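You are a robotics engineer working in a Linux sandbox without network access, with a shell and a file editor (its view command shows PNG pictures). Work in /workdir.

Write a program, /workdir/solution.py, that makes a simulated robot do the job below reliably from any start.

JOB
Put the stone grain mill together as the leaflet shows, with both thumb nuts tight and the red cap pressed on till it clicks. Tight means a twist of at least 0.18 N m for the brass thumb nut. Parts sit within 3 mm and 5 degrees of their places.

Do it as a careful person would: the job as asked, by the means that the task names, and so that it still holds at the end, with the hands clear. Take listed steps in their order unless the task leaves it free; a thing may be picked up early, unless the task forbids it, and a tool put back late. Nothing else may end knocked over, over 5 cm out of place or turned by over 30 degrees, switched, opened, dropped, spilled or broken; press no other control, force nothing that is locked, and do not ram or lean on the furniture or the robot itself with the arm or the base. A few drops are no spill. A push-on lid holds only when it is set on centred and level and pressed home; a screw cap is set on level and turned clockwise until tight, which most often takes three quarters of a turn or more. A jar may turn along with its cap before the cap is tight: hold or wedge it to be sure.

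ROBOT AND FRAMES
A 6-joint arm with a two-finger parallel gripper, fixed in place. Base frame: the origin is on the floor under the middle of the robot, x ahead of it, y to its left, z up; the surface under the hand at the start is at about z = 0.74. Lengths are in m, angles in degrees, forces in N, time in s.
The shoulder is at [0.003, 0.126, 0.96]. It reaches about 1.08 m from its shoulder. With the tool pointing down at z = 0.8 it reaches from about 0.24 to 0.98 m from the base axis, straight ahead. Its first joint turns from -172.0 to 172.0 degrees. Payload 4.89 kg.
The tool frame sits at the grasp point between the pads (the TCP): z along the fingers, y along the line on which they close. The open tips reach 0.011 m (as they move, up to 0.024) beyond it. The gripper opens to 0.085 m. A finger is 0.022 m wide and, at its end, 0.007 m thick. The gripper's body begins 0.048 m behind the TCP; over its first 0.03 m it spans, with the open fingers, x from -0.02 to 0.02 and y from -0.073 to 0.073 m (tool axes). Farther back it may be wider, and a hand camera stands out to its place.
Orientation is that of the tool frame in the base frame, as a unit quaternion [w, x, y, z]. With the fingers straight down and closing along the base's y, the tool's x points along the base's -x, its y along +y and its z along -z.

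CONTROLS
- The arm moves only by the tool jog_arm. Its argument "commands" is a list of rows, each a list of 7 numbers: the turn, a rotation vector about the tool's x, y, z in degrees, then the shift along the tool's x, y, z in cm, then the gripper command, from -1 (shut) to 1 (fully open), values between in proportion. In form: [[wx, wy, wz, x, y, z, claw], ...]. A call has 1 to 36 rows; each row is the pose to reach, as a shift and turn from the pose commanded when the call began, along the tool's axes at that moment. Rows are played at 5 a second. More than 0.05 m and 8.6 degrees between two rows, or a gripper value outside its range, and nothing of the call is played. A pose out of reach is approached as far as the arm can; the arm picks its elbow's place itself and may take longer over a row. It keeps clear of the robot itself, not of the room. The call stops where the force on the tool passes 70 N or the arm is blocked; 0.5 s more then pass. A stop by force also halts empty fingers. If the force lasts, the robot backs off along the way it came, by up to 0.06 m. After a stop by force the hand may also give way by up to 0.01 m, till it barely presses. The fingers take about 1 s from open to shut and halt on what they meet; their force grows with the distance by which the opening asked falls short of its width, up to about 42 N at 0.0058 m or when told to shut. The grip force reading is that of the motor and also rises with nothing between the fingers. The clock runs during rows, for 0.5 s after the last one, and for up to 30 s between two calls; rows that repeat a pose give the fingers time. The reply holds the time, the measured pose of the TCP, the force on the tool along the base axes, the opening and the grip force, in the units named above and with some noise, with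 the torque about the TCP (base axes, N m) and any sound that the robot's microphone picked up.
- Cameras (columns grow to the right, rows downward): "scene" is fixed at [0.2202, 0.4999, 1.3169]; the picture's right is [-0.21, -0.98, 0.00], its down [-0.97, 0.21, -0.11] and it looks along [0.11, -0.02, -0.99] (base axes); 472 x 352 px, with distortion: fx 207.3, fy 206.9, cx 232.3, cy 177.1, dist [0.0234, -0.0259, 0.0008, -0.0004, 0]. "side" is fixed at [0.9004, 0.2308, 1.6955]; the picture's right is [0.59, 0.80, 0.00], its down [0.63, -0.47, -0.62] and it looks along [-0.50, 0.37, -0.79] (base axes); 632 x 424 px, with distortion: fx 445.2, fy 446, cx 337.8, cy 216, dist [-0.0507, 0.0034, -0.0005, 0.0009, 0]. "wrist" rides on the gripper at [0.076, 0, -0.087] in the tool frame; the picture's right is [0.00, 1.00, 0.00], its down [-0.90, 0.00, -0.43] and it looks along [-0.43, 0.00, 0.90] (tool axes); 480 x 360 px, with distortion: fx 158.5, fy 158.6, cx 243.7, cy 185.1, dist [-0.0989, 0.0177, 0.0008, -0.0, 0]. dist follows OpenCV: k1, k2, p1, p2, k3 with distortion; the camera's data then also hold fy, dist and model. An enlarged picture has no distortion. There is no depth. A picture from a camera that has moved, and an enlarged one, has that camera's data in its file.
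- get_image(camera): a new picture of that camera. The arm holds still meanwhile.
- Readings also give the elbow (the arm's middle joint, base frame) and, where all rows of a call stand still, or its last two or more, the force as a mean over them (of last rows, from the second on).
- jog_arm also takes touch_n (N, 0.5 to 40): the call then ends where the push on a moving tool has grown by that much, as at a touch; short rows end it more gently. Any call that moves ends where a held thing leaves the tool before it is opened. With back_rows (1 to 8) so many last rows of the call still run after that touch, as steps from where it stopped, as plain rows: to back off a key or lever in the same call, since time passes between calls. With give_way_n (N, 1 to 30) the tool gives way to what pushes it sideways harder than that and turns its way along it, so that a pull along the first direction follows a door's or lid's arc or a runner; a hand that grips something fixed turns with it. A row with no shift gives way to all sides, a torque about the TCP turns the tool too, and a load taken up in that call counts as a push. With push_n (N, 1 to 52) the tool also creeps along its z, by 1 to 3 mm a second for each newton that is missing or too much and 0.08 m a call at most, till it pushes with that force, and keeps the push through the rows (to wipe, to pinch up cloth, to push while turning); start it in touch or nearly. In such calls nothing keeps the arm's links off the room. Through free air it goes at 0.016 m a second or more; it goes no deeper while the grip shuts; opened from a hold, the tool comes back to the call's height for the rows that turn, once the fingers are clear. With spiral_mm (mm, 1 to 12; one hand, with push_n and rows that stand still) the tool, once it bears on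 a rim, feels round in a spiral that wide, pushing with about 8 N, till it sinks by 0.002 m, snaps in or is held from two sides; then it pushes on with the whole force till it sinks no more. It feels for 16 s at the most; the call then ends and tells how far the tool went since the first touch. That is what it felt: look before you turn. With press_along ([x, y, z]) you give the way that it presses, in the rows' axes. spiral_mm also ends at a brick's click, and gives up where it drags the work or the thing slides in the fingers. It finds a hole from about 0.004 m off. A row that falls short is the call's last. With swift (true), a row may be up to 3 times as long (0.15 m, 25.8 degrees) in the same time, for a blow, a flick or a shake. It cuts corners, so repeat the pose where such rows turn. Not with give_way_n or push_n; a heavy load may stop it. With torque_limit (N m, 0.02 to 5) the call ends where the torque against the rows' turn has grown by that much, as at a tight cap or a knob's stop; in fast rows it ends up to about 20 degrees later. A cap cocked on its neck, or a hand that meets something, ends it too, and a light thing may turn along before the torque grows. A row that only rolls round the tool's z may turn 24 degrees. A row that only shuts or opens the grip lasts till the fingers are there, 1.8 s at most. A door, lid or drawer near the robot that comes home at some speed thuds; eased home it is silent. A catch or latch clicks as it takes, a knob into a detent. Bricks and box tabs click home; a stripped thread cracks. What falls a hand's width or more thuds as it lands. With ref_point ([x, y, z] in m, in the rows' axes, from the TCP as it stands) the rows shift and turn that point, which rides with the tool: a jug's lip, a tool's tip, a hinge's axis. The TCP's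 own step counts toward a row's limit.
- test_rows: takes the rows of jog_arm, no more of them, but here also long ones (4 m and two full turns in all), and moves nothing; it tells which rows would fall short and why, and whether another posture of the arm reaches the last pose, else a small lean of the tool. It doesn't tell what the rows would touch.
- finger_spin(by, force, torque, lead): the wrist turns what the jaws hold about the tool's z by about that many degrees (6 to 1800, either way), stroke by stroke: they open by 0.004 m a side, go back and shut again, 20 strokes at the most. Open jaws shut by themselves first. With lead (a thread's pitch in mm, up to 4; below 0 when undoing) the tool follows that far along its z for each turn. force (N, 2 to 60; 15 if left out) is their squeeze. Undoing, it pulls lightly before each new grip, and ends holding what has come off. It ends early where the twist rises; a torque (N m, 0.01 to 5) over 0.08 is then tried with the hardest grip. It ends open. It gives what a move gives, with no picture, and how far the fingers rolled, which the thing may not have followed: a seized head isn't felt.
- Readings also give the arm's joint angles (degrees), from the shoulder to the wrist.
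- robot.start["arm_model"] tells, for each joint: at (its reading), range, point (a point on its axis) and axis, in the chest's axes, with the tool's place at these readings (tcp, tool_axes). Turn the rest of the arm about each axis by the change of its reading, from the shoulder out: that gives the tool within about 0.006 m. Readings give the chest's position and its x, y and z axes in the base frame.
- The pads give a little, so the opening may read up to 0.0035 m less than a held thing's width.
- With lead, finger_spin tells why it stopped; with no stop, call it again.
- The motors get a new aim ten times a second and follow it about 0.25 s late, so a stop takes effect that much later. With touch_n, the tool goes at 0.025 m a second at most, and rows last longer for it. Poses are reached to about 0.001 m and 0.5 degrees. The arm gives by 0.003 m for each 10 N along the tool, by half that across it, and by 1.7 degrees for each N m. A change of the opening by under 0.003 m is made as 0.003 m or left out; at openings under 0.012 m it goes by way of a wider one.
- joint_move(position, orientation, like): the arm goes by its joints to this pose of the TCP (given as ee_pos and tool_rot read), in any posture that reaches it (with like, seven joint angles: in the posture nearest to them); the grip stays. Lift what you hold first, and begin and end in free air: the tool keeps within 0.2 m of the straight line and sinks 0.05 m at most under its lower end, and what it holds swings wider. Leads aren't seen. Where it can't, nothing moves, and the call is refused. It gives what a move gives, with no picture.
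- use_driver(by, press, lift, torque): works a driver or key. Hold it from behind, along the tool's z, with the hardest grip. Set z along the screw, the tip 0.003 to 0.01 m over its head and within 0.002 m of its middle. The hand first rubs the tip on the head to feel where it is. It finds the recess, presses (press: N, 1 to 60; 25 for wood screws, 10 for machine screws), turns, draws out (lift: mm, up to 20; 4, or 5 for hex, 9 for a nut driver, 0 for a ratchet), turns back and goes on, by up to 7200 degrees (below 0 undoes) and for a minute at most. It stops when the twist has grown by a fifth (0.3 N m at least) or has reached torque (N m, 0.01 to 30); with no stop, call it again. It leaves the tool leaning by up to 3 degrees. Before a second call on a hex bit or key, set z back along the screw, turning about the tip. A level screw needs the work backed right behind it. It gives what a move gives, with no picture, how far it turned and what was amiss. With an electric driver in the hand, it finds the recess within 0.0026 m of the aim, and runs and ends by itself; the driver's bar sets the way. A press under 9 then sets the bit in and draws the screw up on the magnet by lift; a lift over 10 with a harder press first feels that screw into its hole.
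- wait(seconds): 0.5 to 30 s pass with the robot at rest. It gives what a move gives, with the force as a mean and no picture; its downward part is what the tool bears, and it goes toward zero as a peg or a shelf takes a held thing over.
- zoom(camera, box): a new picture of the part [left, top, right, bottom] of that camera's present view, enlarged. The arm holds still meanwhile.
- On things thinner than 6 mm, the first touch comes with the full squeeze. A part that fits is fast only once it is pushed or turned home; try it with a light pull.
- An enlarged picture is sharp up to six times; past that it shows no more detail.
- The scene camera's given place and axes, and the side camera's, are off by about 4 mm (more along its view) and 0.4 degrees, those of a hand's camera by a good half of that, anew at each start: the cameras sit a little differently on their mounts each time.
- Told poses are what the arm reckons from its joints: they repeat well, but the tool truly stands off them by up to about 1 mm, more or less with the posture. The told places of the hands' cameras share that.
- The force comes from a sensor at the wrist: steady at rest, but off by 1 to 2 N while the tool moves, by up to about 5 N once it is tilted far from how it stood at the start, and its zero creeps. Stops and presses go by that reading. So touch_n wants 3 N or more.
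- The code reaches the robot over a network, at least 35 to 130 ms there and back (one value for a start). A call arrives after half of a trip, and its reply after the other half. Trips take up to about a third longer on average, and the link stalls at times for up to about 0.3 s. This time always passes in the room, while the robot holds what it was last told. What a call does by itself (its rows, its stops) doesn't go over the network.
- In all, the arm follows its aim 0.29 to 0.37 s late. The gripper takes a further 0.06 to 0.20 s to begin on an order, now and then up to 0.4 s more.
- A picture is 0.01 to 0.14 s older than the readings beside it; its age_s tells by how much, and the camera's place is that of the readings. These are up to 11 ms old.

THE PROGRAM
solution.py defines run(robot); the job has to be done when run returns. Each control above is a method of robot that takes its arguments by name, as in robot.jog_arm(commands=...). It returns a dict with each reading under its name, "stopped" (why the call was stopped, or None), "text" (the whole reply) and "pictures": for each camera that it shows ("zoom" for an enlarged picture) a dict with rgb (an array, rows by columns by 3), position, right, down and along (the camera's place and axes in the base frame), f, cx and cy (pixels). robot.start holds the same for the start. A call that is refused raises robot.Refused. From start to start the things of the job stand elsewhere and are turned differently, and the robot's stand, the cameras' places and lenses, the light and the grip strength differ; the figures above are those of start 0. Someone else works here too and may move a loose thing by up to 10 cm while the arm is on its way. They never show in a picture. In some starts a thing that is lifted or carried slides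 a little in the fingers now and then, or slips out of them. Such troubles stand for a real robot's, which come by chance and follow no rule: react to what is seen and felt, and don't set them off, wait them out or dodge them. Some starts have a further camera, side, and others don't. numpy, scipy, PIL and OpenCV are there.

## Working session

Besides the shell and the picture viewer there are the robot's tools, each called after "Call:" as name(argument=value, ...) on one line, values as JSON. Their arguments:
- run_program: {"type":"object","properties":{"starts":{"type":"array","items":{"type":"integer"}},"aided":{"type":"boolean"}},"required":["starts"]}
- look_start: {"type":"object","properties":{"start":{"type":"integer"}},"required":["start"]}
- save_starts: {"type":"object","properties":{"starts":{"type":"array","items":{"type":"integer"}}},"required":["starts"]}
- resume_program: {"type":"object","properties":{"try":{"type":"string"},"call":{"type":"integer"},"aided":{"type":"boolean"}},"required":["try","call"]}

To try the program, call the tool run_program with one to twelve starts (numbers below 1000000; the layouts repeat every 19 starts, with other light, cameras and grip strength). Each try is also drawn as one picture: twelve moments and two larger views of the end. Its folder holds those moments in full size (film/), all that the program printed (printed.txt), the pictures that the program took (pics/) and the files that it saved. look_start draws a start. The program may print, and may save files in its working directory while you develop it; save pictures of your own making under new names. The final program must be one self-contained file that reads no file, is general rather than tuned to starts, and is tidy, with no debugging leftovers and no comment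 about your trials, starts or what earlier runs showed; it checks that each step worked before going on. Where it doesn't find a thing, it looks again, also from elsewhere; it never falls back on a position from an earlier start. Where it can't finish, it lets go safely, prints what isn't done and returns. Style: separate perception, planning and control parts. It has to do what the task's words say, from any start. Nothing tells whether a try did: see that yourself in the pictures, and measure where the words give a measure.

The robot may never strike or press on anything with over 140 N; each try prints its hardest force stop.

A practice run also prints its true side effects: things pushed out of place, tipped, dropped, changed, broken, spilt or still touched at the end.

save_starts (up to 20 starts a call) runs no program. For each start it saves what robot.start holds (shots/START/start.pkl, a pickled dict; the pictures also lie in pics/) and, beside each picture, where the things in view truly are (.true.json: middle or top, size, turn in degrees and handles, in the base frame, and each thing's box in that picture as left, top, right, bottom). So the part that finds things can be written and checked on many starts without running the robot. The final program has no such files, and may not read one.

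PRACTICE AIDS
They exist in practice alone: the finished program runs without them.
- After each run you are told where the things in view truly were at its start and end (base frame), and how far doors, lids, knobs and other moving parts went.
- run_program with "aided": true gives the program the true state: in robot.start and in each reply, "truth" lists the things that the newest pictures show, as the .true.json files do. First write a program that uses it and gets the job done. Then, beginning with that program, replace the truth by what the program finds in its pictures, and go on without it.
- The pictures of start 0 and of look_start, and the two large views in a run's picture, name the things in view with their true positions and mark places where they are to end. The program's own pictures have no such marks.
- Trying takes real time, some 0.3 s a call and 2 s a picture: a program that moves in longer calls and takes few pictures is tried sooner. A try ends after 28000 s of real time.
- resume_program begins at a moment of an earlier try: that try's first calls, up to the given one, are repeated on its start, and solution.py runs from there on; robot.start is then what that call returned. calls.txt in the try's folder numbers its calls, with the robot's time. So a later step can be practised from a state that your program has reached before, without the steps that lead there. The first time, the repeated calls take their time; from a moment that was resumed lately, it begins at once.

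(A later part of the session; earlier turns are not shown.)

```bash
cd /workdir; cat src/c_vision.py src/d_search.py
```

```text
# ======================================================================================
# Perception: fitting a shape's edges to pictures
# ======================================================================================

class Camera:
    """What all views share: the camera's true place relative to its told place, and the colour of the board."""

    SPREAD = np.array([3 * MM] * 3 + [0.3 * DEGREE] * 3)

    def __init__(self):
        self.correction = SAME
        self.board_colour = np.array([165.0, 140.0, 105.0])


def tint(colours):
    """Brightness, redness and yellowness, as logarithms."""
    return (np.log(colours + 8) @ np.array([[1 / 3, 1, 0], [1 / 3, -1, 1], [1 / 3, 0, -1]])).astype(np.float32)


def camera_pose(picture):
    pose = shift(*picture["position"])
    pose[:3, :3] = Rotation.from_matrix(np.c_[picture["right"], picture["down"], picture["along"]]).as_matrix()
    return pose


class View:
    """One undistorted picture, the place it was taken from, and the (body, pose) pairs that the arm held before it."""

    def __init__(self, picture, camera, blockers=()):
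        self.told, self.camera, self.blockers = camera_pose(picture), camera, list(blockers)
        self.lens = np.array([[picture["f"], 0, picture["cx"]],
                              [0, picture.get("fy", picture["f"]), picture["cy"]], [0, 0, 1]])
        self.rgb = picture["rgb"].astype(np.float32)

    @property
    def pose(self):
        return self.told @ self.camera.correction

    @property
    def eye(self):
        return self.pose[:3, 3]

    @cached_property
    def slopes(self):
        """The picture's structure tensor (xx, xy, yy), as contrast per pixel."""
        smooth = cv2.GaussianBlur(self.rgb, (0, 0), 0.9)
        level = cv2.GaussianBlur(self.rgb.mean(axis=2), (0, 0), 2.5)[..., None] + 25
        dx, dy = (cv2.Sobel(smooth, cv2.CV_32F, *order, scale=1 / 8) / level for order in ((1, 0), (0, 1)))
        return np.dstack([(dx * dx).sum(axis=2), (dx * dy).sum(axis=2), (dy * dy).sum(axis=2)])

    @cached_property
    def _tints(self):
        return tint(cv2.GaussianBlur(self.rgb, (0, 0), 1.2))

    def tints(self, pixels=None):
        """The tints of the picture, or of some pixels in it, relative to the board's."""
        return (self._tints if pixels is None else self.sample(pixels, self._tints)) - tint(self.camera.board_colour)

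    def pixels(self, points, pose=None):
        local = carry(inv(self.pose if pose is None else pose), points) @ self.lens.T
        return local[..., :2] / np.maximum(local[..., 2:], 1e-3)

    def scale(self, point):
        """Pixels to the metre at a point."""
        return self.lens[0, 0] / max(carry(inv(self.pose), point)[2], 0.02)

    def sample(self, pixels, image=None):
        flat = pixels.reshape(len(pixels), -1, 2).astype(np.float32)
        values = cv2.remap(self.rgb if image is None else image, flat, None, cv2.INTER_LINEAR,
                           borderMode=cv2.BORDER_REPLICATE)
        return values.reshape(*pixels.shape[:-1], -1)

    def shows(self, points, blockers=()):
        """Which points are in the picture and not hidden."""
        pixels = self.pixels(points)
        shown = ((pixels >= 3) & (pixels < np.array(self.rgb.shape[1::-1]) - 4)).all(axis=-1)
        for body, pose in [*blockers, *self.blockers]:
            if shown.any():
                back = inv(pose)
                shown[shown] = ~body.hides(carry(back, points[shown]), carry(back, self.eye))
        return shown


def edge_likeness(tensor, normal):
    """From 0 to 1: how plainly a structure tensor shows an edge with the given normal."""
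    x, y = normal[..., 0], normal[..., 1]
    across = tensor[..., 0] * x * x + 2 * tensor[..., 1] * x * y + tensor[..., 2] * y * y
    contrast = np.sqrt(np.maximum(across - 3 * (tensor[..., 0] + tensor[..., 2] - across), 0))
    return contrast / (contrast + 0.05)


class Sighting:
    """The edge points of a model that one view should show, and where it does show them."""

    def __init__(self, view, model, pose, others=()):
        points, tangents = model.edges_from(carry(inv(pose), view.eye))
        shown = view.shows(carry(pose, points), [(model.body, pose), *others])
        self.view, self.points, self.tangents = view, points[shown], tangents[shown]
        self.found = self.normals = self.weights = None
        self.scale = view.scale(carry(pose, self.points.mean(axis=0) if shown.any() else model.body.middle))

    def __len__(self):
        return len(self.points)

    def expected(self, pose):
        pixels = self.view.pixels(carry(pose, self.points))
        along = unit(self.view.pixels(carry(pose, self.points + 0.1 * MM * self.tangents)) - pixels)
        return pixels, np.c_[-along[:, 1], along[:, 0]]

    def slide(self, pose, reach):
        """Match the outline as a whole, moved about the picture by up to `reach` metres."""
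        pixels, normals = self.expected(pose)
        span = reach * self.scale
        moves = grid(*[spaced(-span, span, max(1.0, span / 24))] * 2)
        some = slice(None, None, len(self) // 250 + 1)
        tensors = self.view.sample(pixels[some, None] + moves, self.view.slopes)
        scores = edge_likeness(tensors, normals[some, None]).mean(axis=0)
        best = moves[np.argmax(scores * (1 - 0.15 * np.sum(moves ** 2, axis=1) / span ** 2))]
        self.found, self.normals, self.weights = pixels + best, normals, np.ones(len(self))

    def seek(self, pose, span):
        """Match each point with the plainest edge within about `span` pixels across it."""
        pixels, normals = self.expected(pose)
        across = np.arange(-np.ceil(span) - 4, np.ceil(span) + 4.1, 0.5)
        width = np.clip(0.5 * MM * self.scale, 1, 3)
        along = np.linspace(-width, width, 5)[:, None, None] * np.c_[normals[:, 1], -normals[:, 0]]
        lines = pixels[:, None] + across[:, None] * normals[:, None]
        profiles = np.mean([self.view.sample(lines + offset[:, None]) for offset in along], axis=0)
        contrast = norm(gaussian_filter1d(profiles, 1.6, axis=1, order=1), axis=2) * 2
        contrast /= profiles.mean(axis=(1, 2))[:, None] + 25
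        peaks = (contrast >= np.roll(contrast, 1, 1)) & (contrast > np.roll(contrast, -1, 1))
        peaks &= np.abs(across) < span + 1.5
        best = np.argmax(peaks * np.sqrt(contrast) * np.exp(-0.5 * (across / span) ** 2), axis=1)
        rows = np.arange(len(self))
        left, middle, right = (contrast[rows, np.clip(best + k, 0, len(across) - 1)] for k in (-1, 0, 1))
        offsets = across[best] + 0.25 * (right - left) / np.maximum(2 * middle - left - right, 1e-9)
        self.weights = peaks[rows, best] * middle ** 2 / (middle ** 2 + 0.04 ** 2)
        self.found, self.normals = pixels + np.where(self.weights > 0, offsets, 0)[:, None] * normals, normals

    def misses(self, pose, seen_from=None):
        return np.sum((self.view.pixels(carry(pose, self.points), seen_from) - self.found) * self.normals, axis=1)

    def apart(self, first, second):
        """How far apart, in metres, the outlines of two poses lie in the picture."""
        pixels, normals = self.expected(first)
        return np.sqrt(np.mean(np.sum((self.expected(second)[0] - pixels) * normals, axis=1) ** 2)) / self.scale

    def common_errors(self):
        """How the misses change with errors that the whole outline shares: two small shifts and a swelling."""
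        offsets = self.found - self.found.mean(axis=0)
        swelling = np.sum(offsets * self.normals, axis=1) / norm(offsets, axis=1).mean()
        return np.vstack([0.08 * self.normals.T, 0.15 * swelling]) * MM * self.scale

    def support(self, pose):
        """For each point, from 0 to 1: how well the picture bears it out."""
        pixels, normals = self.expected(pose)
        across = np.array([-1, -0.5, 0, 0.5, 1])[:, None] * max(0.7, 0.3 * MM * self.scale)
        tensors = self.view.sample(pixels[:, None] + across * normals[:, None], self.view.slopes)
        return edge_likeness(tensors, normals[:, None]).max(axis=1)


def leeway(x, y, z, roll, pitch, yaw):
    """How far a pose may be off: three shifts in mm and three turns in degrees."""
    return np.array([x * MM, y * MM, z * MM, roll * DEGREE, pitch * DEGREE, yaw * DEGREE]) + 1e-7


def adjust(sightings, pose, belief, spread, pivot, tolerance, camera):
    """Weighted least squares for a pose, and for the camera's correction if a camera is given."""
    probes = [nudge(step) for step in np.eye(6) * 1e-5]
    spread = np.r_[spread, camera.SPREAD] if camera else spread
    for _ in range(3):
        frame = pose @ pivot
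        strayed = step_between(belief @ pivot, frame)
        if camera:
            strayed = np.r_[strayed, step_between(SAME, camera.correction)]
        matrix, vector = np.diag(spread ** -2.0), -strayed / spread ** 2
        for sighting in sightings:
            misses = sighting.misses(pose)
            moved = [sighting.misses(frame @ probe @ inv(pivot)) for probe in probes]
            if camera:
                moved += [sighting.misses(pose, sighting.view.pose @ probe) for probe in probes]
            slopes, common = (np.array(moved) - misses) / 1e-5, sighting.common_errors()
            weights = sighting.weights / (1 + (misses / tolerance) ** 2) ** 2 * min(1, 60 / len(sighting)) / 0.5 ** 2
            shared = np.linalg.solve((common * weights) @ common.T + np.eye(3), common * weights)
            gains = slopes * weights - (slopes * weights) @ common.T @ shared
            matrix += gains @ slopes.T
            vector -= gains @ misses
        step = np.linalg.solve(matrix, vector)
        pose = frame @ nudge(step[:6]) @ inv(pivot)
        if camera:
            camera.correction = camera.correction @ nudge(step[6:])
    return pose


def fit(model, pose, views, spread, reach=0.0, pivot=SAME, others=(), camera=None, belief=None):
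    """The pose near the given one that best explains the views, and its support from 0 to 1.

    The pose strays from the belief (by default the given pose) by about `spread`, in the frame `pivot` of the model.
    The outline is first sought within `reach` metres. `others` are (body, pose) pairs that may hide it.
    The support is NaN where the views show too little of the model.
    """
    belief = pose if belief is None else belief

    def sight():
        return [seen for seen in (Sighting(view, model, pose, others) for view in views) if len(seen) >= 12]

    if reach:
        sightings = sight()
        for sighting in sightings:
            sighting.slide(pose, reach)
        pose = adjust(sightings, pose, belief, spread, pivot, 50.0, camera)
    sightings = sight()
    if not sightings:
        return pose, np.nan
    for span in (4.0, 3.0, 2.0, 1.5, 1.5):
        for sighting in sightings:
            sighting.seek(pose, span)
        pose = adjust(sightings, pose, belief, spread, pivot, span, camera)
    return pose, float(np.concatenate([sighting.support(pose) for sighting in sightings]).mean())


# ======================================================================================
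# Perception: searching pictures for shapes that rest on level ground
# ======================================================================================

# Middle and spread of brightness, redness and yellowness, as in View.tints.
PAINTS = {
    "beech": ((-0.2, 0.12, 0.15), (0.25, 0.055, 0.08)),
    "black": ((-0.88, -0.06, -0.17), (0.25, 0.06, 0.08)),
    "board": ((0.0, 0.0, 0.0), (0.25, 0.05, 0.06)),
    "brass": ((-0.4, 0.12, 0.49), (0.35, 0.09, 0.13)),
    "bronze": ((-0.5, 0.2, 0.31), (0.35, 0.07, 0.11)),
    "copper": ((-0.85, 0.46, 0.1), (0.3, 0.16, 0.1)),
    "mirror": ((-0.3, 0.05, 0.0), (0.4, 0.1, 0.13)),
    "paper": ((0.05, -0.09, -0.17), (0.25, 0.05, 0.04)),
    "red": ((-0.55, 0.69, -0.08), (0.25, 0.16, 0.07)),
    "steel": ((0.0, -0.1, -0.19), (0.35, 0.06, 0.07)),
    "stone": ((-0.03, -0.09, -0.17), (0.25, 0.04, 0.045)),
    "walnut": ((-0.75, 0.19, 0.02), (0.2, 0.07, 0.08)),
    "white": ((0.28, -0.11, -0.17), (0.14, 0.04, 0.04)),
}


def paint_likeness(tints, paint):
    middle, spread = np.array(PAINTS[paint], np.float32)
    return 1 / (1 + (np.sum(((tints - middle) / spread) ** 2, axis=-1) / 6) ** 2)


def paint_support(model, pose, views, others=()):
    """From 0 to 1: how well the views show the model's paints where the pose puts them."""
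    likeness = [np.zeros(1)]
    for paint, points in model.dabs:
        points = carry(pose, points)
        for view in views:
            shown = points[view.shows(points, [(model.body, pose), *others])]
            if len(shown):
                likeness.append(paint_likeness(view.tints(view.pixels(shown)), paint))
    return np.concatenate(likeness).mean()


@lru_cache(maxsize=None)
def outline_from_above(model, rest):
    """Points and directions of the edges that show from above when a model lies in one of its rests."""
    pose = model.rests[rest]
    points, tangents = model.edges_from(carry(inv(pose), 10 * UP))
    eyes = carry(inv(pose), np.array([[1, 0, 3], [0, 1, 3], [-1, 0, 3], [0, -1, 3]]))
    tangents = tangents @ pose[:3, :3].T
    shown = (np.sum([model.body.hides(points, eye) for eye in eyes], axis=0) <= 1) & (np.abs(tangents[:, 2]) < 0.9)
    some = np.flatnonzero(shown)[::shown.sum() // 100 + 1]
    return carry(pose, points[some]), np.arctan2(tangents[some, 1], tangents[some, 0])


@lru_cache(maxsize=None)
def paints_from_above(model, rest):
    """(paint, point) pairs on the faces that show from above when a model lies in one of its rests."""
    pose, dabs = model.rests[rest], []
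    up = pose[2, :3]
    for solid in model.body.solids:
        if solid.paint in PAINTS:
            points = solid.skin(max(1.5 * MM, model.body.radius / 30))
            points = points[~model.body.hides(points, 10 * up) & (solid.distance(points + MM * up) > 0.5 * MM)]
            for aside in np.vstack([pose[:2, :3], -pose[:2, :3]]) * 1.2 * MM:
                points = points[solid.crosses(points + aside + 0.01 * up, points + aside - 0.01 * up, 0)]
            some = np.random.default_rng(0).permutation(carry(pose, points))[:20]
            dabs += [(solid.paint, point) for point in some]
    return dabs


class Evidence:
    """Maps, over one view, of edges that run in given level directions and of paints."""

    DIRECTIONS = 8

    def __init__(self, view, blur):
        self.view, self.maps, self.blur = view, {}, blur
        rows, columns = view.rgb.shape[:2]
        self.pixels = grid(np.arange(columns), np.arange(rows)).reshape(rows, columns, 2).astype(np.float32)
        coarse = self.pixels[3::6, 3::6]
        rays = np.dstack([coarse, np.ones(coarse.shape[:2])]).reshape(-1, 3) @ inv(view.lens).T
        clear = view.shows(carry(view.pose, 0.25 * rays)).reshape(coarse.shape[:2]).astype(np.float32)
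        self.maps["seen"] = cv2.resize(cv2.erode(clear, np.ones((3, 3))), (columns, rows))
        self.tints = view.tints()

    def __getitem__(self, key):
        if key not in self.maps:
            likeness = paint_likeness(self.tints, key) if key in PAINTS else self._edges(key)
            self.maps[key] = likeness.astype(np.float32) * self.maps["seen"]
        return self.maps[key]

    def _edges(self, direction):
        angle = direction * np.pi / self.DIRECTIONS
        vanishing = self.view.lens @ self.view.pose[:3, :3].T @ [np.cos(angle), np.sin(angle), 0]
        along = unit(vanishing[:2] - self.pixels * vanishing[2])
        likeness = edge_likeness(self.view.slopes, along[..., ::-1] * [-1, 1])
        return cv2.dilate(likeness.astype(np.float32), np.ones((self.blur, self.blur)))


class Mosaic:
    """The evidence of several views, laid over each other on level grids above a patch of ground."""

    def __init__(self, views, low, high, ground, cell=2 * MM):
        self.low, self.ground, self.cell, self.layers = np.array(low), ground, cell, {}
        self.size = np.ceil((np.array(high) - low) / cell).astype(int)
        blurs = [cell * view.lens[0, 0] / (view.eye[2] - ground) for view in views]
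        self.evidence = [Evidence(view, 2 * max(1, round(blur / 2)) + 1) for view, blur in zip(views, blurs)]

    def _total(self, key, level):
        corner = shift(*self.low, self.ground + 2 * self.cell * level)
        total = np.zeros(self.size[::-1], np.float32)
        for evidence in self.evidence:
            onto = evidence.view.lens @ (inv(evidence.view.pose) @ corner)[:3, [0, 1, 3]] * [self.cell, self.cell, 1]
            total += cv2.warpPerspective(evidence[key], onto, tuple(self.size), flags=cv2.WARP_INVERSE_MAP | 1)
        return total

    def _layer(self, key, height):
        level = round(height / (2 * self.cell))
        if ("seen", level) not in self.layers:
            self.layers["seen", level] = self._total("seen", level) + 0.3
        if (key, level) not in self.layers:
            self.layers[key, level] = (self._total(key, level) + 0.05) / self.layers["seen", level]
        return self.layers[key, level]

    def _mean(self, keys, points):
        """For each cell, the mean evidence at the points as they lie around it."""
        total = np.zeros(self.size[::-1], np.float32)
        for key, point in zip(keys, points):
            x, y = np.clip(np.round(point[:2] / self.cell).astype(int), 1 - self.size, self.size - 1)
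            total[max(-y, 0):self.size[1] - max(y, 0), max(-x, 0):self.size[0] - max(x, 0)] += \
                self._layer(key, point[2])[max(y, 0):self.size[1] + min(y, 0), max(x, 0):self.size[0] + min(x, 0)]
        return total / len(points) if len(points) else total + 1

    def likely_poses(self, model, rest, count, yaws=None):
        """The poses in which a model in one of its rests agrees best with the evidence."""
        points, angles = outline_from_above(model, rest)
        dabs = paints_from_above(model, rest)
        middle = points.mean(axis=0) * [1, 1, 0]
        period = model.period if np.allclose(np.abs(model.rests[rest][2, 2]), 1) else 360
        gap = min(1.8 * self.cell / norm((points - middle)[:, :2], axis=1).max() / DEGREE, 10)
        peaks = []
        for yaw in spaced(*(yaws or (0, period)), gap):
            pose = turn("z", yaw) @ shift(*-middle)
            directions = np.round((angles / np.pi + yaw / 180) * Evidence.DIRECTIONS).astype(int) % Evidence.DIRECTIONS
            scores = self._mean(directions, carry(pose, points))
            scores *= self._mean([paint for paint, _ in dabs], [carry(pose, point) for _, point in dabs]) + 0.1
            for _ in range(count):
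                _, score, _, cell = cv2.minMaxLoc(scores)
                cv2.circle(scores, cell, 5, 0, -1)
                peaks.append((score, shift(*self.low + self.cell * np.array(cell), self.ground) @ pose))
        poses = []
        for _, pose in sorted(peaks, key=lambda peak: -peak[0]):
            placed = carry(pose, points)
            twins = [other @ turn("z", angle) for other in poses for angle in range(0, 360, period or 360)]
            if all(norm(placed - carry(twin, points), axis=1).mean() > 6 * self.cell for twin in twins):
                poses.append(pose)
                if len(poses) == count:
                    break
        return [pose @ model.rests[rest] for pose in poses]
```

```bash
cd /workdir; cat src/e_scene.py src/f_kinematics.py
```

```text
# ======================================================================================
# Perception: what stands where
# ======================================================================================

class Thing:
    """Something in the room. Its pose is kept relative to what bears it: the room (None), the stand or the arm."""

    def __init__(self, model):
        self.model, self.local, self.bearer, self.missing = model, None, None, True

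    @property
    def pose(self):
        return self.local if self.bearer is None else self.bearer.pose @ self.local

    @property
    def middle(self):
        return carry(self.pose, self.model.body.middle)

    def put(self, pose, bearer=None):
        self.local, self.bearer, self.missing = pose if bearer is None else inv(bearer.pose) @ pose, bearer, False


def solids_of(things):
    return [(thing.model.body, thing.pose) for thing in things]


class Find(namedtuple("Find", "model pose edges paint shown")):
    """A fitted pose, how well the pictures bear out its edges and its paints, and what share of it they show."""

    @property
    def sure(self):
        return self.edges > 0.5 and self.paint > 0.25 and self.shown > 0.2

    @property
    def score(self):
        return np.nan_to_num(self.edges) + 0.3 * self.paint


def best_of(finds):
    return max(finds, key=lambda find: find.score)


def examine(model, pose, views, spreads, reach=0.0, pivot=None, others=(), belief=None):
    """Fit a model with the first of the spreads, or with a later, looser one that does clearly better."""
    pivot = shift(*model.body.middle) if pivot is None else pivot
    best, support = None, np.nan
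    for spread in spreads:
        fitted, edges = fit(model, pose, views, spread, reach, pivot, others, belief=belief)
        if best is None or edges > support + 0.025:
            best, support = fitted, edges
    shown = max(len(Sighting(view, model, best, others)) for view in views) / sum(len(edge[0]) for edge in model.edges)
    return Find(model, best, support, paint_support(model, best, views, others), shown)


# Turns by which a part may be mistaken from afar.
LOOKALIKES = {SPINDLE: (22, 45, 67), RUNNER: range(15, 180, 15)}


class Scene:
    """The things of the job, as last seen."""

    RESTING = leeway(4, 4, 0.8, 0.3, 0.3, 5), leeway(4, 4, 4, 4, 4, 5)

    def __init__(self):
        self.camera = Camera()
        self.fixtures = self.board, self.table, self.leaflet = Thing(BOARD), Thing(TABLE), Thing(LEAFLET)
        self.board.local = shift(z=TABLE_HEIGHT + 11 * MM)
        self.stand, self.holder = Thing(STAND), Thing(HOLDER)
        self.parts = [Thing(model) for model in (DRAWER, BUSH, BED, SPINDLE, RING, RUNNER, CASING, HOPPER,
                                                 SLEEVE, SLEEVE, BRIDGE, NUT, NUT, CRANK, CAP)]

    @property
    def ground(self):
        return self.board.pose[2, 3]

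    @property
    def loose(self):
        """The things that stand by themselves, found or not."""
        return [thing for thing in (self.stand, self.holder, *self.parts) if thing.bearer is None]

    @property
    def missing(self):
        return [thing for thing in self.loose if thing.missing]

    @property
    def mill(self):
        return [self.stand, *[part for part in self.parts if part.bearer is self.stand]]

    def standing(self, *without):
        """Everything with a known place that isn't in the hand."""
        return [thing for thing in (*self.fixtures, self.stand, self.holder, *self.parts)
                if thing.bearer in (None, self.stand) and not (thing.bearer or thing).missing and thing not in without]

    def hiding(self, *without):
        return solids_of(self.standing(self.board, self.table, *without))

    def find_board(self, views, base):
        """Look for the board all round the robot's base. Its y is made to point away from the robot."""
        mosaic = Mosaic(views, base[:2] - 1.1, base[:2] + 1.1, self.ground, cell=6 * MM)
        find = best_of([examine(BOARD, pose, views, [leeway(10, 10, 3, 0, 0, 3)], 10 * MM)
                        for pose in mosaic.likely_poses(BOARD, 0, 4)])
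        if find.edges > 0.45 and find.paint > 0.3:
            self._set_board(max(BOARD.turned(find.pose), key=lambda pose: pose[:3, 1] @ (pose[:3, 3] - base)))

    def _set_board(self, pose):
        self.board.put(pose)
        self.table.put(pose)

    def refit_board(self, views, z_spread):
        """Correct the board's pose, and take its colour as the measure for all others."""
        self._set_board(fit(BOARD, self.board.pose, views, leeway(8, 8, z_spread, 0, 0, 2), 10 * MM)[0])
        points = carry(self.board.pose, grid(spaced(-0.4, 0.4, 0.02), spaced(-0.15, 0.15, 0.02), [0]))
        colours = [view.sample(view.pixels(points))[view.shows(points)] for view in views]
        self.camera.board_colour = np.median(np.vstack(colours), axis=0)

    def find_leaflet(self, views):
        behind, yaw = carry(self.board.pose, np.array([0, 0.3, -7 * MM])), heading(self.board.pose)
        mosaic = Mosaic(views, behind[:2] - 0.7, behind[:2] + 0.7, behind[2], cell=5 * MM)
        find = best_of([examine(LEAFLET, pose, views, [leeway(12, 12, 2, 0, 0, 5)], 15 * MM)
                        for pose in mosaic.likely_poses(LEAFLET, 0, 12, (yaw - 40, yaw + 40))])
        if find.edges > 0.6:
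            self.leaflet.put(find.pose)

    def calibrate(self, views):
        """Find the camera's true place, the stand's front and the board's height from views all round the stand."""
        for reach in (8 * MM, 0.0):
            pose, _ = fit(STAND, self.stand.pose, views, leeway(6, 6, 6, 0.1, 0.1, 2), reach, camera=self.camera)
            find = best_of([examine(STAND, pose @ turn("z", yaw), views, [leeway(2, 2, 2, 0.1, 0.1, 1)])
                            for yaw in (0, 180)])
            self.stand.put(find.pose)
        if find.sure:
            self._set_board(shift(z=find.pose[2, 3] - self.ground) @ self.board.pose)
        self.stand.missing = not find.sure

    def search(self, views, things, near=None):
        """Look for missing things near a point, or all over the board."""
        corners = carry(self.board.pose, grid([-0.48, 0.48], [-0.22, 0.26], [0])) if near is None else [near - 0.2, near + 0.2]
        mosaic = Mosaic(views, np.min(corners, axis=0)[:2], np.max(corners, axis=0)[:2], self.ground)
        others, finds = self.hiding(self.holder), []
        for model in dict.fromkeys(thing.model for thing in things):
            poses = [pose for rest in range(len(model.rests)) for pose in mosaic.likely_poses(model, rest, 5)]
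            if model is SPINDLE and not self.holder.missing:
                poses = [self.holder.pose @ shift(z=4 * MM) @ turn("z", yaw) for yaw in (0, 22, 45, 67)]
            finds += [examine(model, pose, views, self.RESTING, 4 * MM, others=others) for pose in poses]
        for find in sorted(finds, key=lambda find: -find.score):
            wanted = [thing for thing in things if thing.missing and thing.model is find.model]
            if wanted and find.sure and self._has_room(find):
                wanted[0].put(find.pose)

    def _has_room(self, find):
        """Whether a find is clear of the things already known; the holder's holes may take a part."""
        points = carry(find.pose, find.model.body.skin(5 * MM))
        known = self.hiding(self.holder) if find.model in (SPINDLE, CRANK) else self.hiding()
        return all(np.mean(body.distance(points, MM, pose) < 0) < 0.03 and
                   norm(carry(pose, body.middle) - points.mean(axis=0)) > 8 * MM for body, pose in known)

    def confirm(self, thing, views, reach=6 * MM):
        """Correct the pose of a loose thing from new views; it counts as missing if they show it elsewhere."""
        others = self.hiding(thing, self.holder)
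        find = examine(thing.model, thing.pose, views, self.RESTING, reach, others=others)
        find = best_of([find, *[examine(thing.model, find.pose @ about(thing.model.body.middle, turn("z", yaw)), views,
                                        self.RESTING, others=others) for yaw in LOOKALIKES.get(thing.model, ())]])
        thing.missing = not (find.edges > 0.5 and find.paint > 0.1)
        if not thing.missing:
            thing.put(find.pose)
        return not thing.missing

    def review(self, view, around):
        """Mark as missing the loose things near a point that the view should show plainly, and doesn't."""
        for thing in self.loose:
            if not thing.missing and norm((thing.middle - around)[:2]) < 0.22 and thing is not self.holder:
                find = examine(thing.model, thing.pose, [view], [leeway(2, 2, 1, 0.3, 0.3, 2)], 3 * MM,
                               others=self.hiding(thing, self.holder))
                thing.missing = find.shown > 0.4 and find.score < 0.42

    def confirm_mill(self, wide, close, guide):
        """Correct the stand's pose from wide views, then the pose of the guiding part from close ones."""
        stand = self.stand
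        level, others = shift(*stand.pose[:2, 3], self.ground) @ turn("z", heading(stand.pose)), self.hiding(stand)
        find = examine(STAND, level, wide + close, [leeway(3, 3, 0.5, 0.05, 0.05, 2)], others=others)
        if not find.edges > 0.45:
            find = examine(STAND, level, wide, [leeway(6, 6, 0.5, 0.05, 0.05, 4)], 12 * MM, others=others)
        stand.missing = not find.edges > 0.4
        if stand.missing:
            return False
        stand.put(find.pose)
        if guide is not stand:
            spread = leeway(0.6, 0.6, 0.5, 0.3, 0.3, 4) if guide.model is SPINDLE else leeway(0.7, 0.7, 0.5, 0.1, 0.1, 0)
            find = examine(guide.model, guide.pose, close, [spread], 4 * MM, SAME, self.hiding(guide))
            if find.edges > 0.4:
                guide.put(find.pose, stand)
        return True
# ======================================================================================
# Planning: the arm's joints and what the arm has to keep clear of
# ======================================================================================

class Kinematics:
    """The arm's joints: the base turn, three parallel joints, and the two joints of the wrist."""

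    COMFORT = np.array([[-100, 118], [-50, 100], [14, 152], [45, 225], [25, 155], [-168, 168]])
    # The robot's mast stands behind the arm: base turns, and how far the upper arm may lean back at them.
    MAST = (20, 26, 70, 100, 118), (-50, -13, -12, -3, 5)

    def __init__(self, start):
        model = start["arm_model"]
        used = [0, 1, 3, 4, 5, 6]
        points, axes = np.array(model["point"])[used], np.array(model["axis"])[used]
        self.root = points[0] + np.array(start["chest position"])
        self.upper, self.fore = norm(np.cross(np.diff(points[1:4], axis=0), axes[1]), axis=1)
        self.wrist = abs((points[5] - points[4]) @ axes[4])
        self.aside = (points[4] - points[0]) @ axes[1]
        self.tool = (np.array(model["tcp"]) - points[4]) @ axes[5]

    @staticmethod
    def _axes(base):
        zero = np.zeros_like(base)
        return np.stack([np.cos(base), np.sin(base), zero], -1), np.stack([-np.sin(base), np.cos(base), zero], -1)

    def chain(self, joints):
        """Tool poses, and points along the forearm and wrist, for rows of joint angles."""
        base, lift, elbow, pitch, swing, roll = np.transpose(joints) * DEGREE
        out, side = self._axes(base)

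        def leaning(angle):
            return np.sin(angle)[:, None] * out + np.cos(angle)[:, None] * UP

        links = [self.root + self.upper * leaning(lift) + share * self.fore * leaning(lift + elbow)
                 for share in np.linspace(0, 1, 7)]
        links += [links[-1] + share * self.aside * side for share in (0.5, 1, 1.2)]
        link = leaning(lift + elbow - pitch + np.pi / 2)
        links += [links[-2] + share * self.wrist * link for share in (0.5, 1)]
        z = np.cos(swing)[:, None] * side + np.sin(swing)[:, None] * leaning(lift + elbow - pitch + np.pi)
        x = -np.cos(roll)[:, None] * link - np.sin(roll)[:, None] * np.cross(z, link)
        poses = np.tile(SAME, (len(base), 1, 1))
        poses[:, :3] = np.stack([x, np.cross(z, x), z, links[-1] + self.tool * z], -1)
        return poses, np.stack(links, 1)

    def solve(self, poses):
        """Joint angles (elbow up) for a stack of tool poses; NaN where out of reach."""
        poses = np.asarray(poses)
        x, z = poses[:, :3, 0], poses[:, :3, 2]
        centre = poses[:, :3, 3] - self.tool * z - self.root
        with np.errstate(invalid="ignore"):
            base = np.arctan2(centre[:, 1], centre[:, 0]) - np.arcsin(self.aside / norm(centre[:, :2], axis=1))
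            out, side = self._axes(base)
            swing = np.arccos(np.sum(z * side, axis=1))
            slope = np.pi / 2 - np.arctan2(np.sum(z * out, axis=1), -z[:, 2])
            link = np.sin(slope)[:, None] * out + np.cos(slope)[:, None] * UP
            centre = centre - self.wrist * link
            ahead, above = np.sum(centre * out, axis=1), centre[:, 2]
            squares = ahead ** 2 + above ** 2 - self.upper ** 2 - self.fore ** 2
            elbow = np.arccos(squares / (2 * self.upper * self.fore))
        lift = np.arctan2(ahead, above) - np.arctan2(self.fore * np.sin(elbow), self.upper + self.fore * np.cos(elbow))
        roll = np.arctan2(-np.sum(x * np.cross(z, link), axis=1), -np.sum(x * link, axis=1))
        return np.stack([base, lift, elbow, lift + elbow + np.pi / 2 - slope, swing, roll], -1) / DEGREE

    def strain(self, joints):
        """A cost for each row of joint angles: small in the middle of their ranges, infinite outside."""
        base, lift, elbow, pitch = joints.T[:4]
        tucked = 152 - 0.7 * (lift + elbow - pitch - 30) - elbow
        slack = np.c_[np.minimum(joints - self.COMFORT[:, 0], self.COMFORT[:, 1] - joints),
                      2 * (lift - np.interp(base, *self.MAST)), 2 * tucked]
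        cost = 0.5 * np.sum(np.maximum(1 - slack / 20, 0) ** 2, axis=1)
        return np.where((slack >= 0).all(axis=1), cost, np.inf)

    def sweep(self, first, last):
        """Tool poses, close enough to be rows of a move, as the joints turn evenly from one pose to another."""
        ends = self.solve([first, last])
        count = int(np.abs(ends[1] - ends[0]).max() / 7) + 1
        while True:
            poses = self.chain(np.linspace(*ends, count + 1))[0]
            steps = np.array([step_between(*pair) for pair in zip(poses, poses[1:])])
            excess = max(norm(steps[:, :3], axis=1).max() / 0.025, norm(steps[:, 3:], axis=1).max() / (7.5 * DEGREE))
            if excess <= 1:
                return list(poses[1:])
            count = int(count * excess) + 1


AMPLE = 10 * MM


def gaps_to(things, points, margins):
    """For each set of points and each thing: how far the points stay beyond their margins, up to AMPLE."""
    gaps = np.full((len(points), len(things)), AMPLE)
    matters = np.max(margins) + AMPLE
    spread = components(SAME, points)
    low, high = spread.min(axis=2).T - matters, spread.max(axis=2).T + matters
    for index, (body, pose) in enumerate(solids_of(things)):
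        middle, half = carry(pose, body.middle), np.abs(pose[:3, :3]) @ (body.high - body.middle)
        near = ((low < middle + half) & (high > middle - half)).all(axis=1)
        if near.any():
            gaps[near, index] = np.minimum((body.distance(points[near], matters, pose) - margins).min(axis=1), AMPLE)
    return gaps


@lru_cache(maxsize=100)
def hand_probes(opening):
    """Points on the hand, denser towards the fingertips, and the margin that each has to keep."""
    body = hand_body(opening)
    fine, coarse = body.skin(4 * MM), body.skin(11 * MM)
    points = np.vstack([fine[fine[:, 2] > 0], coarse[coarse[:, 2] <= 0]])
    return points, 0.5 * MM + 0.03 * (body.high[2] - points[:, 2] - 10 * MM).clip(0)
```

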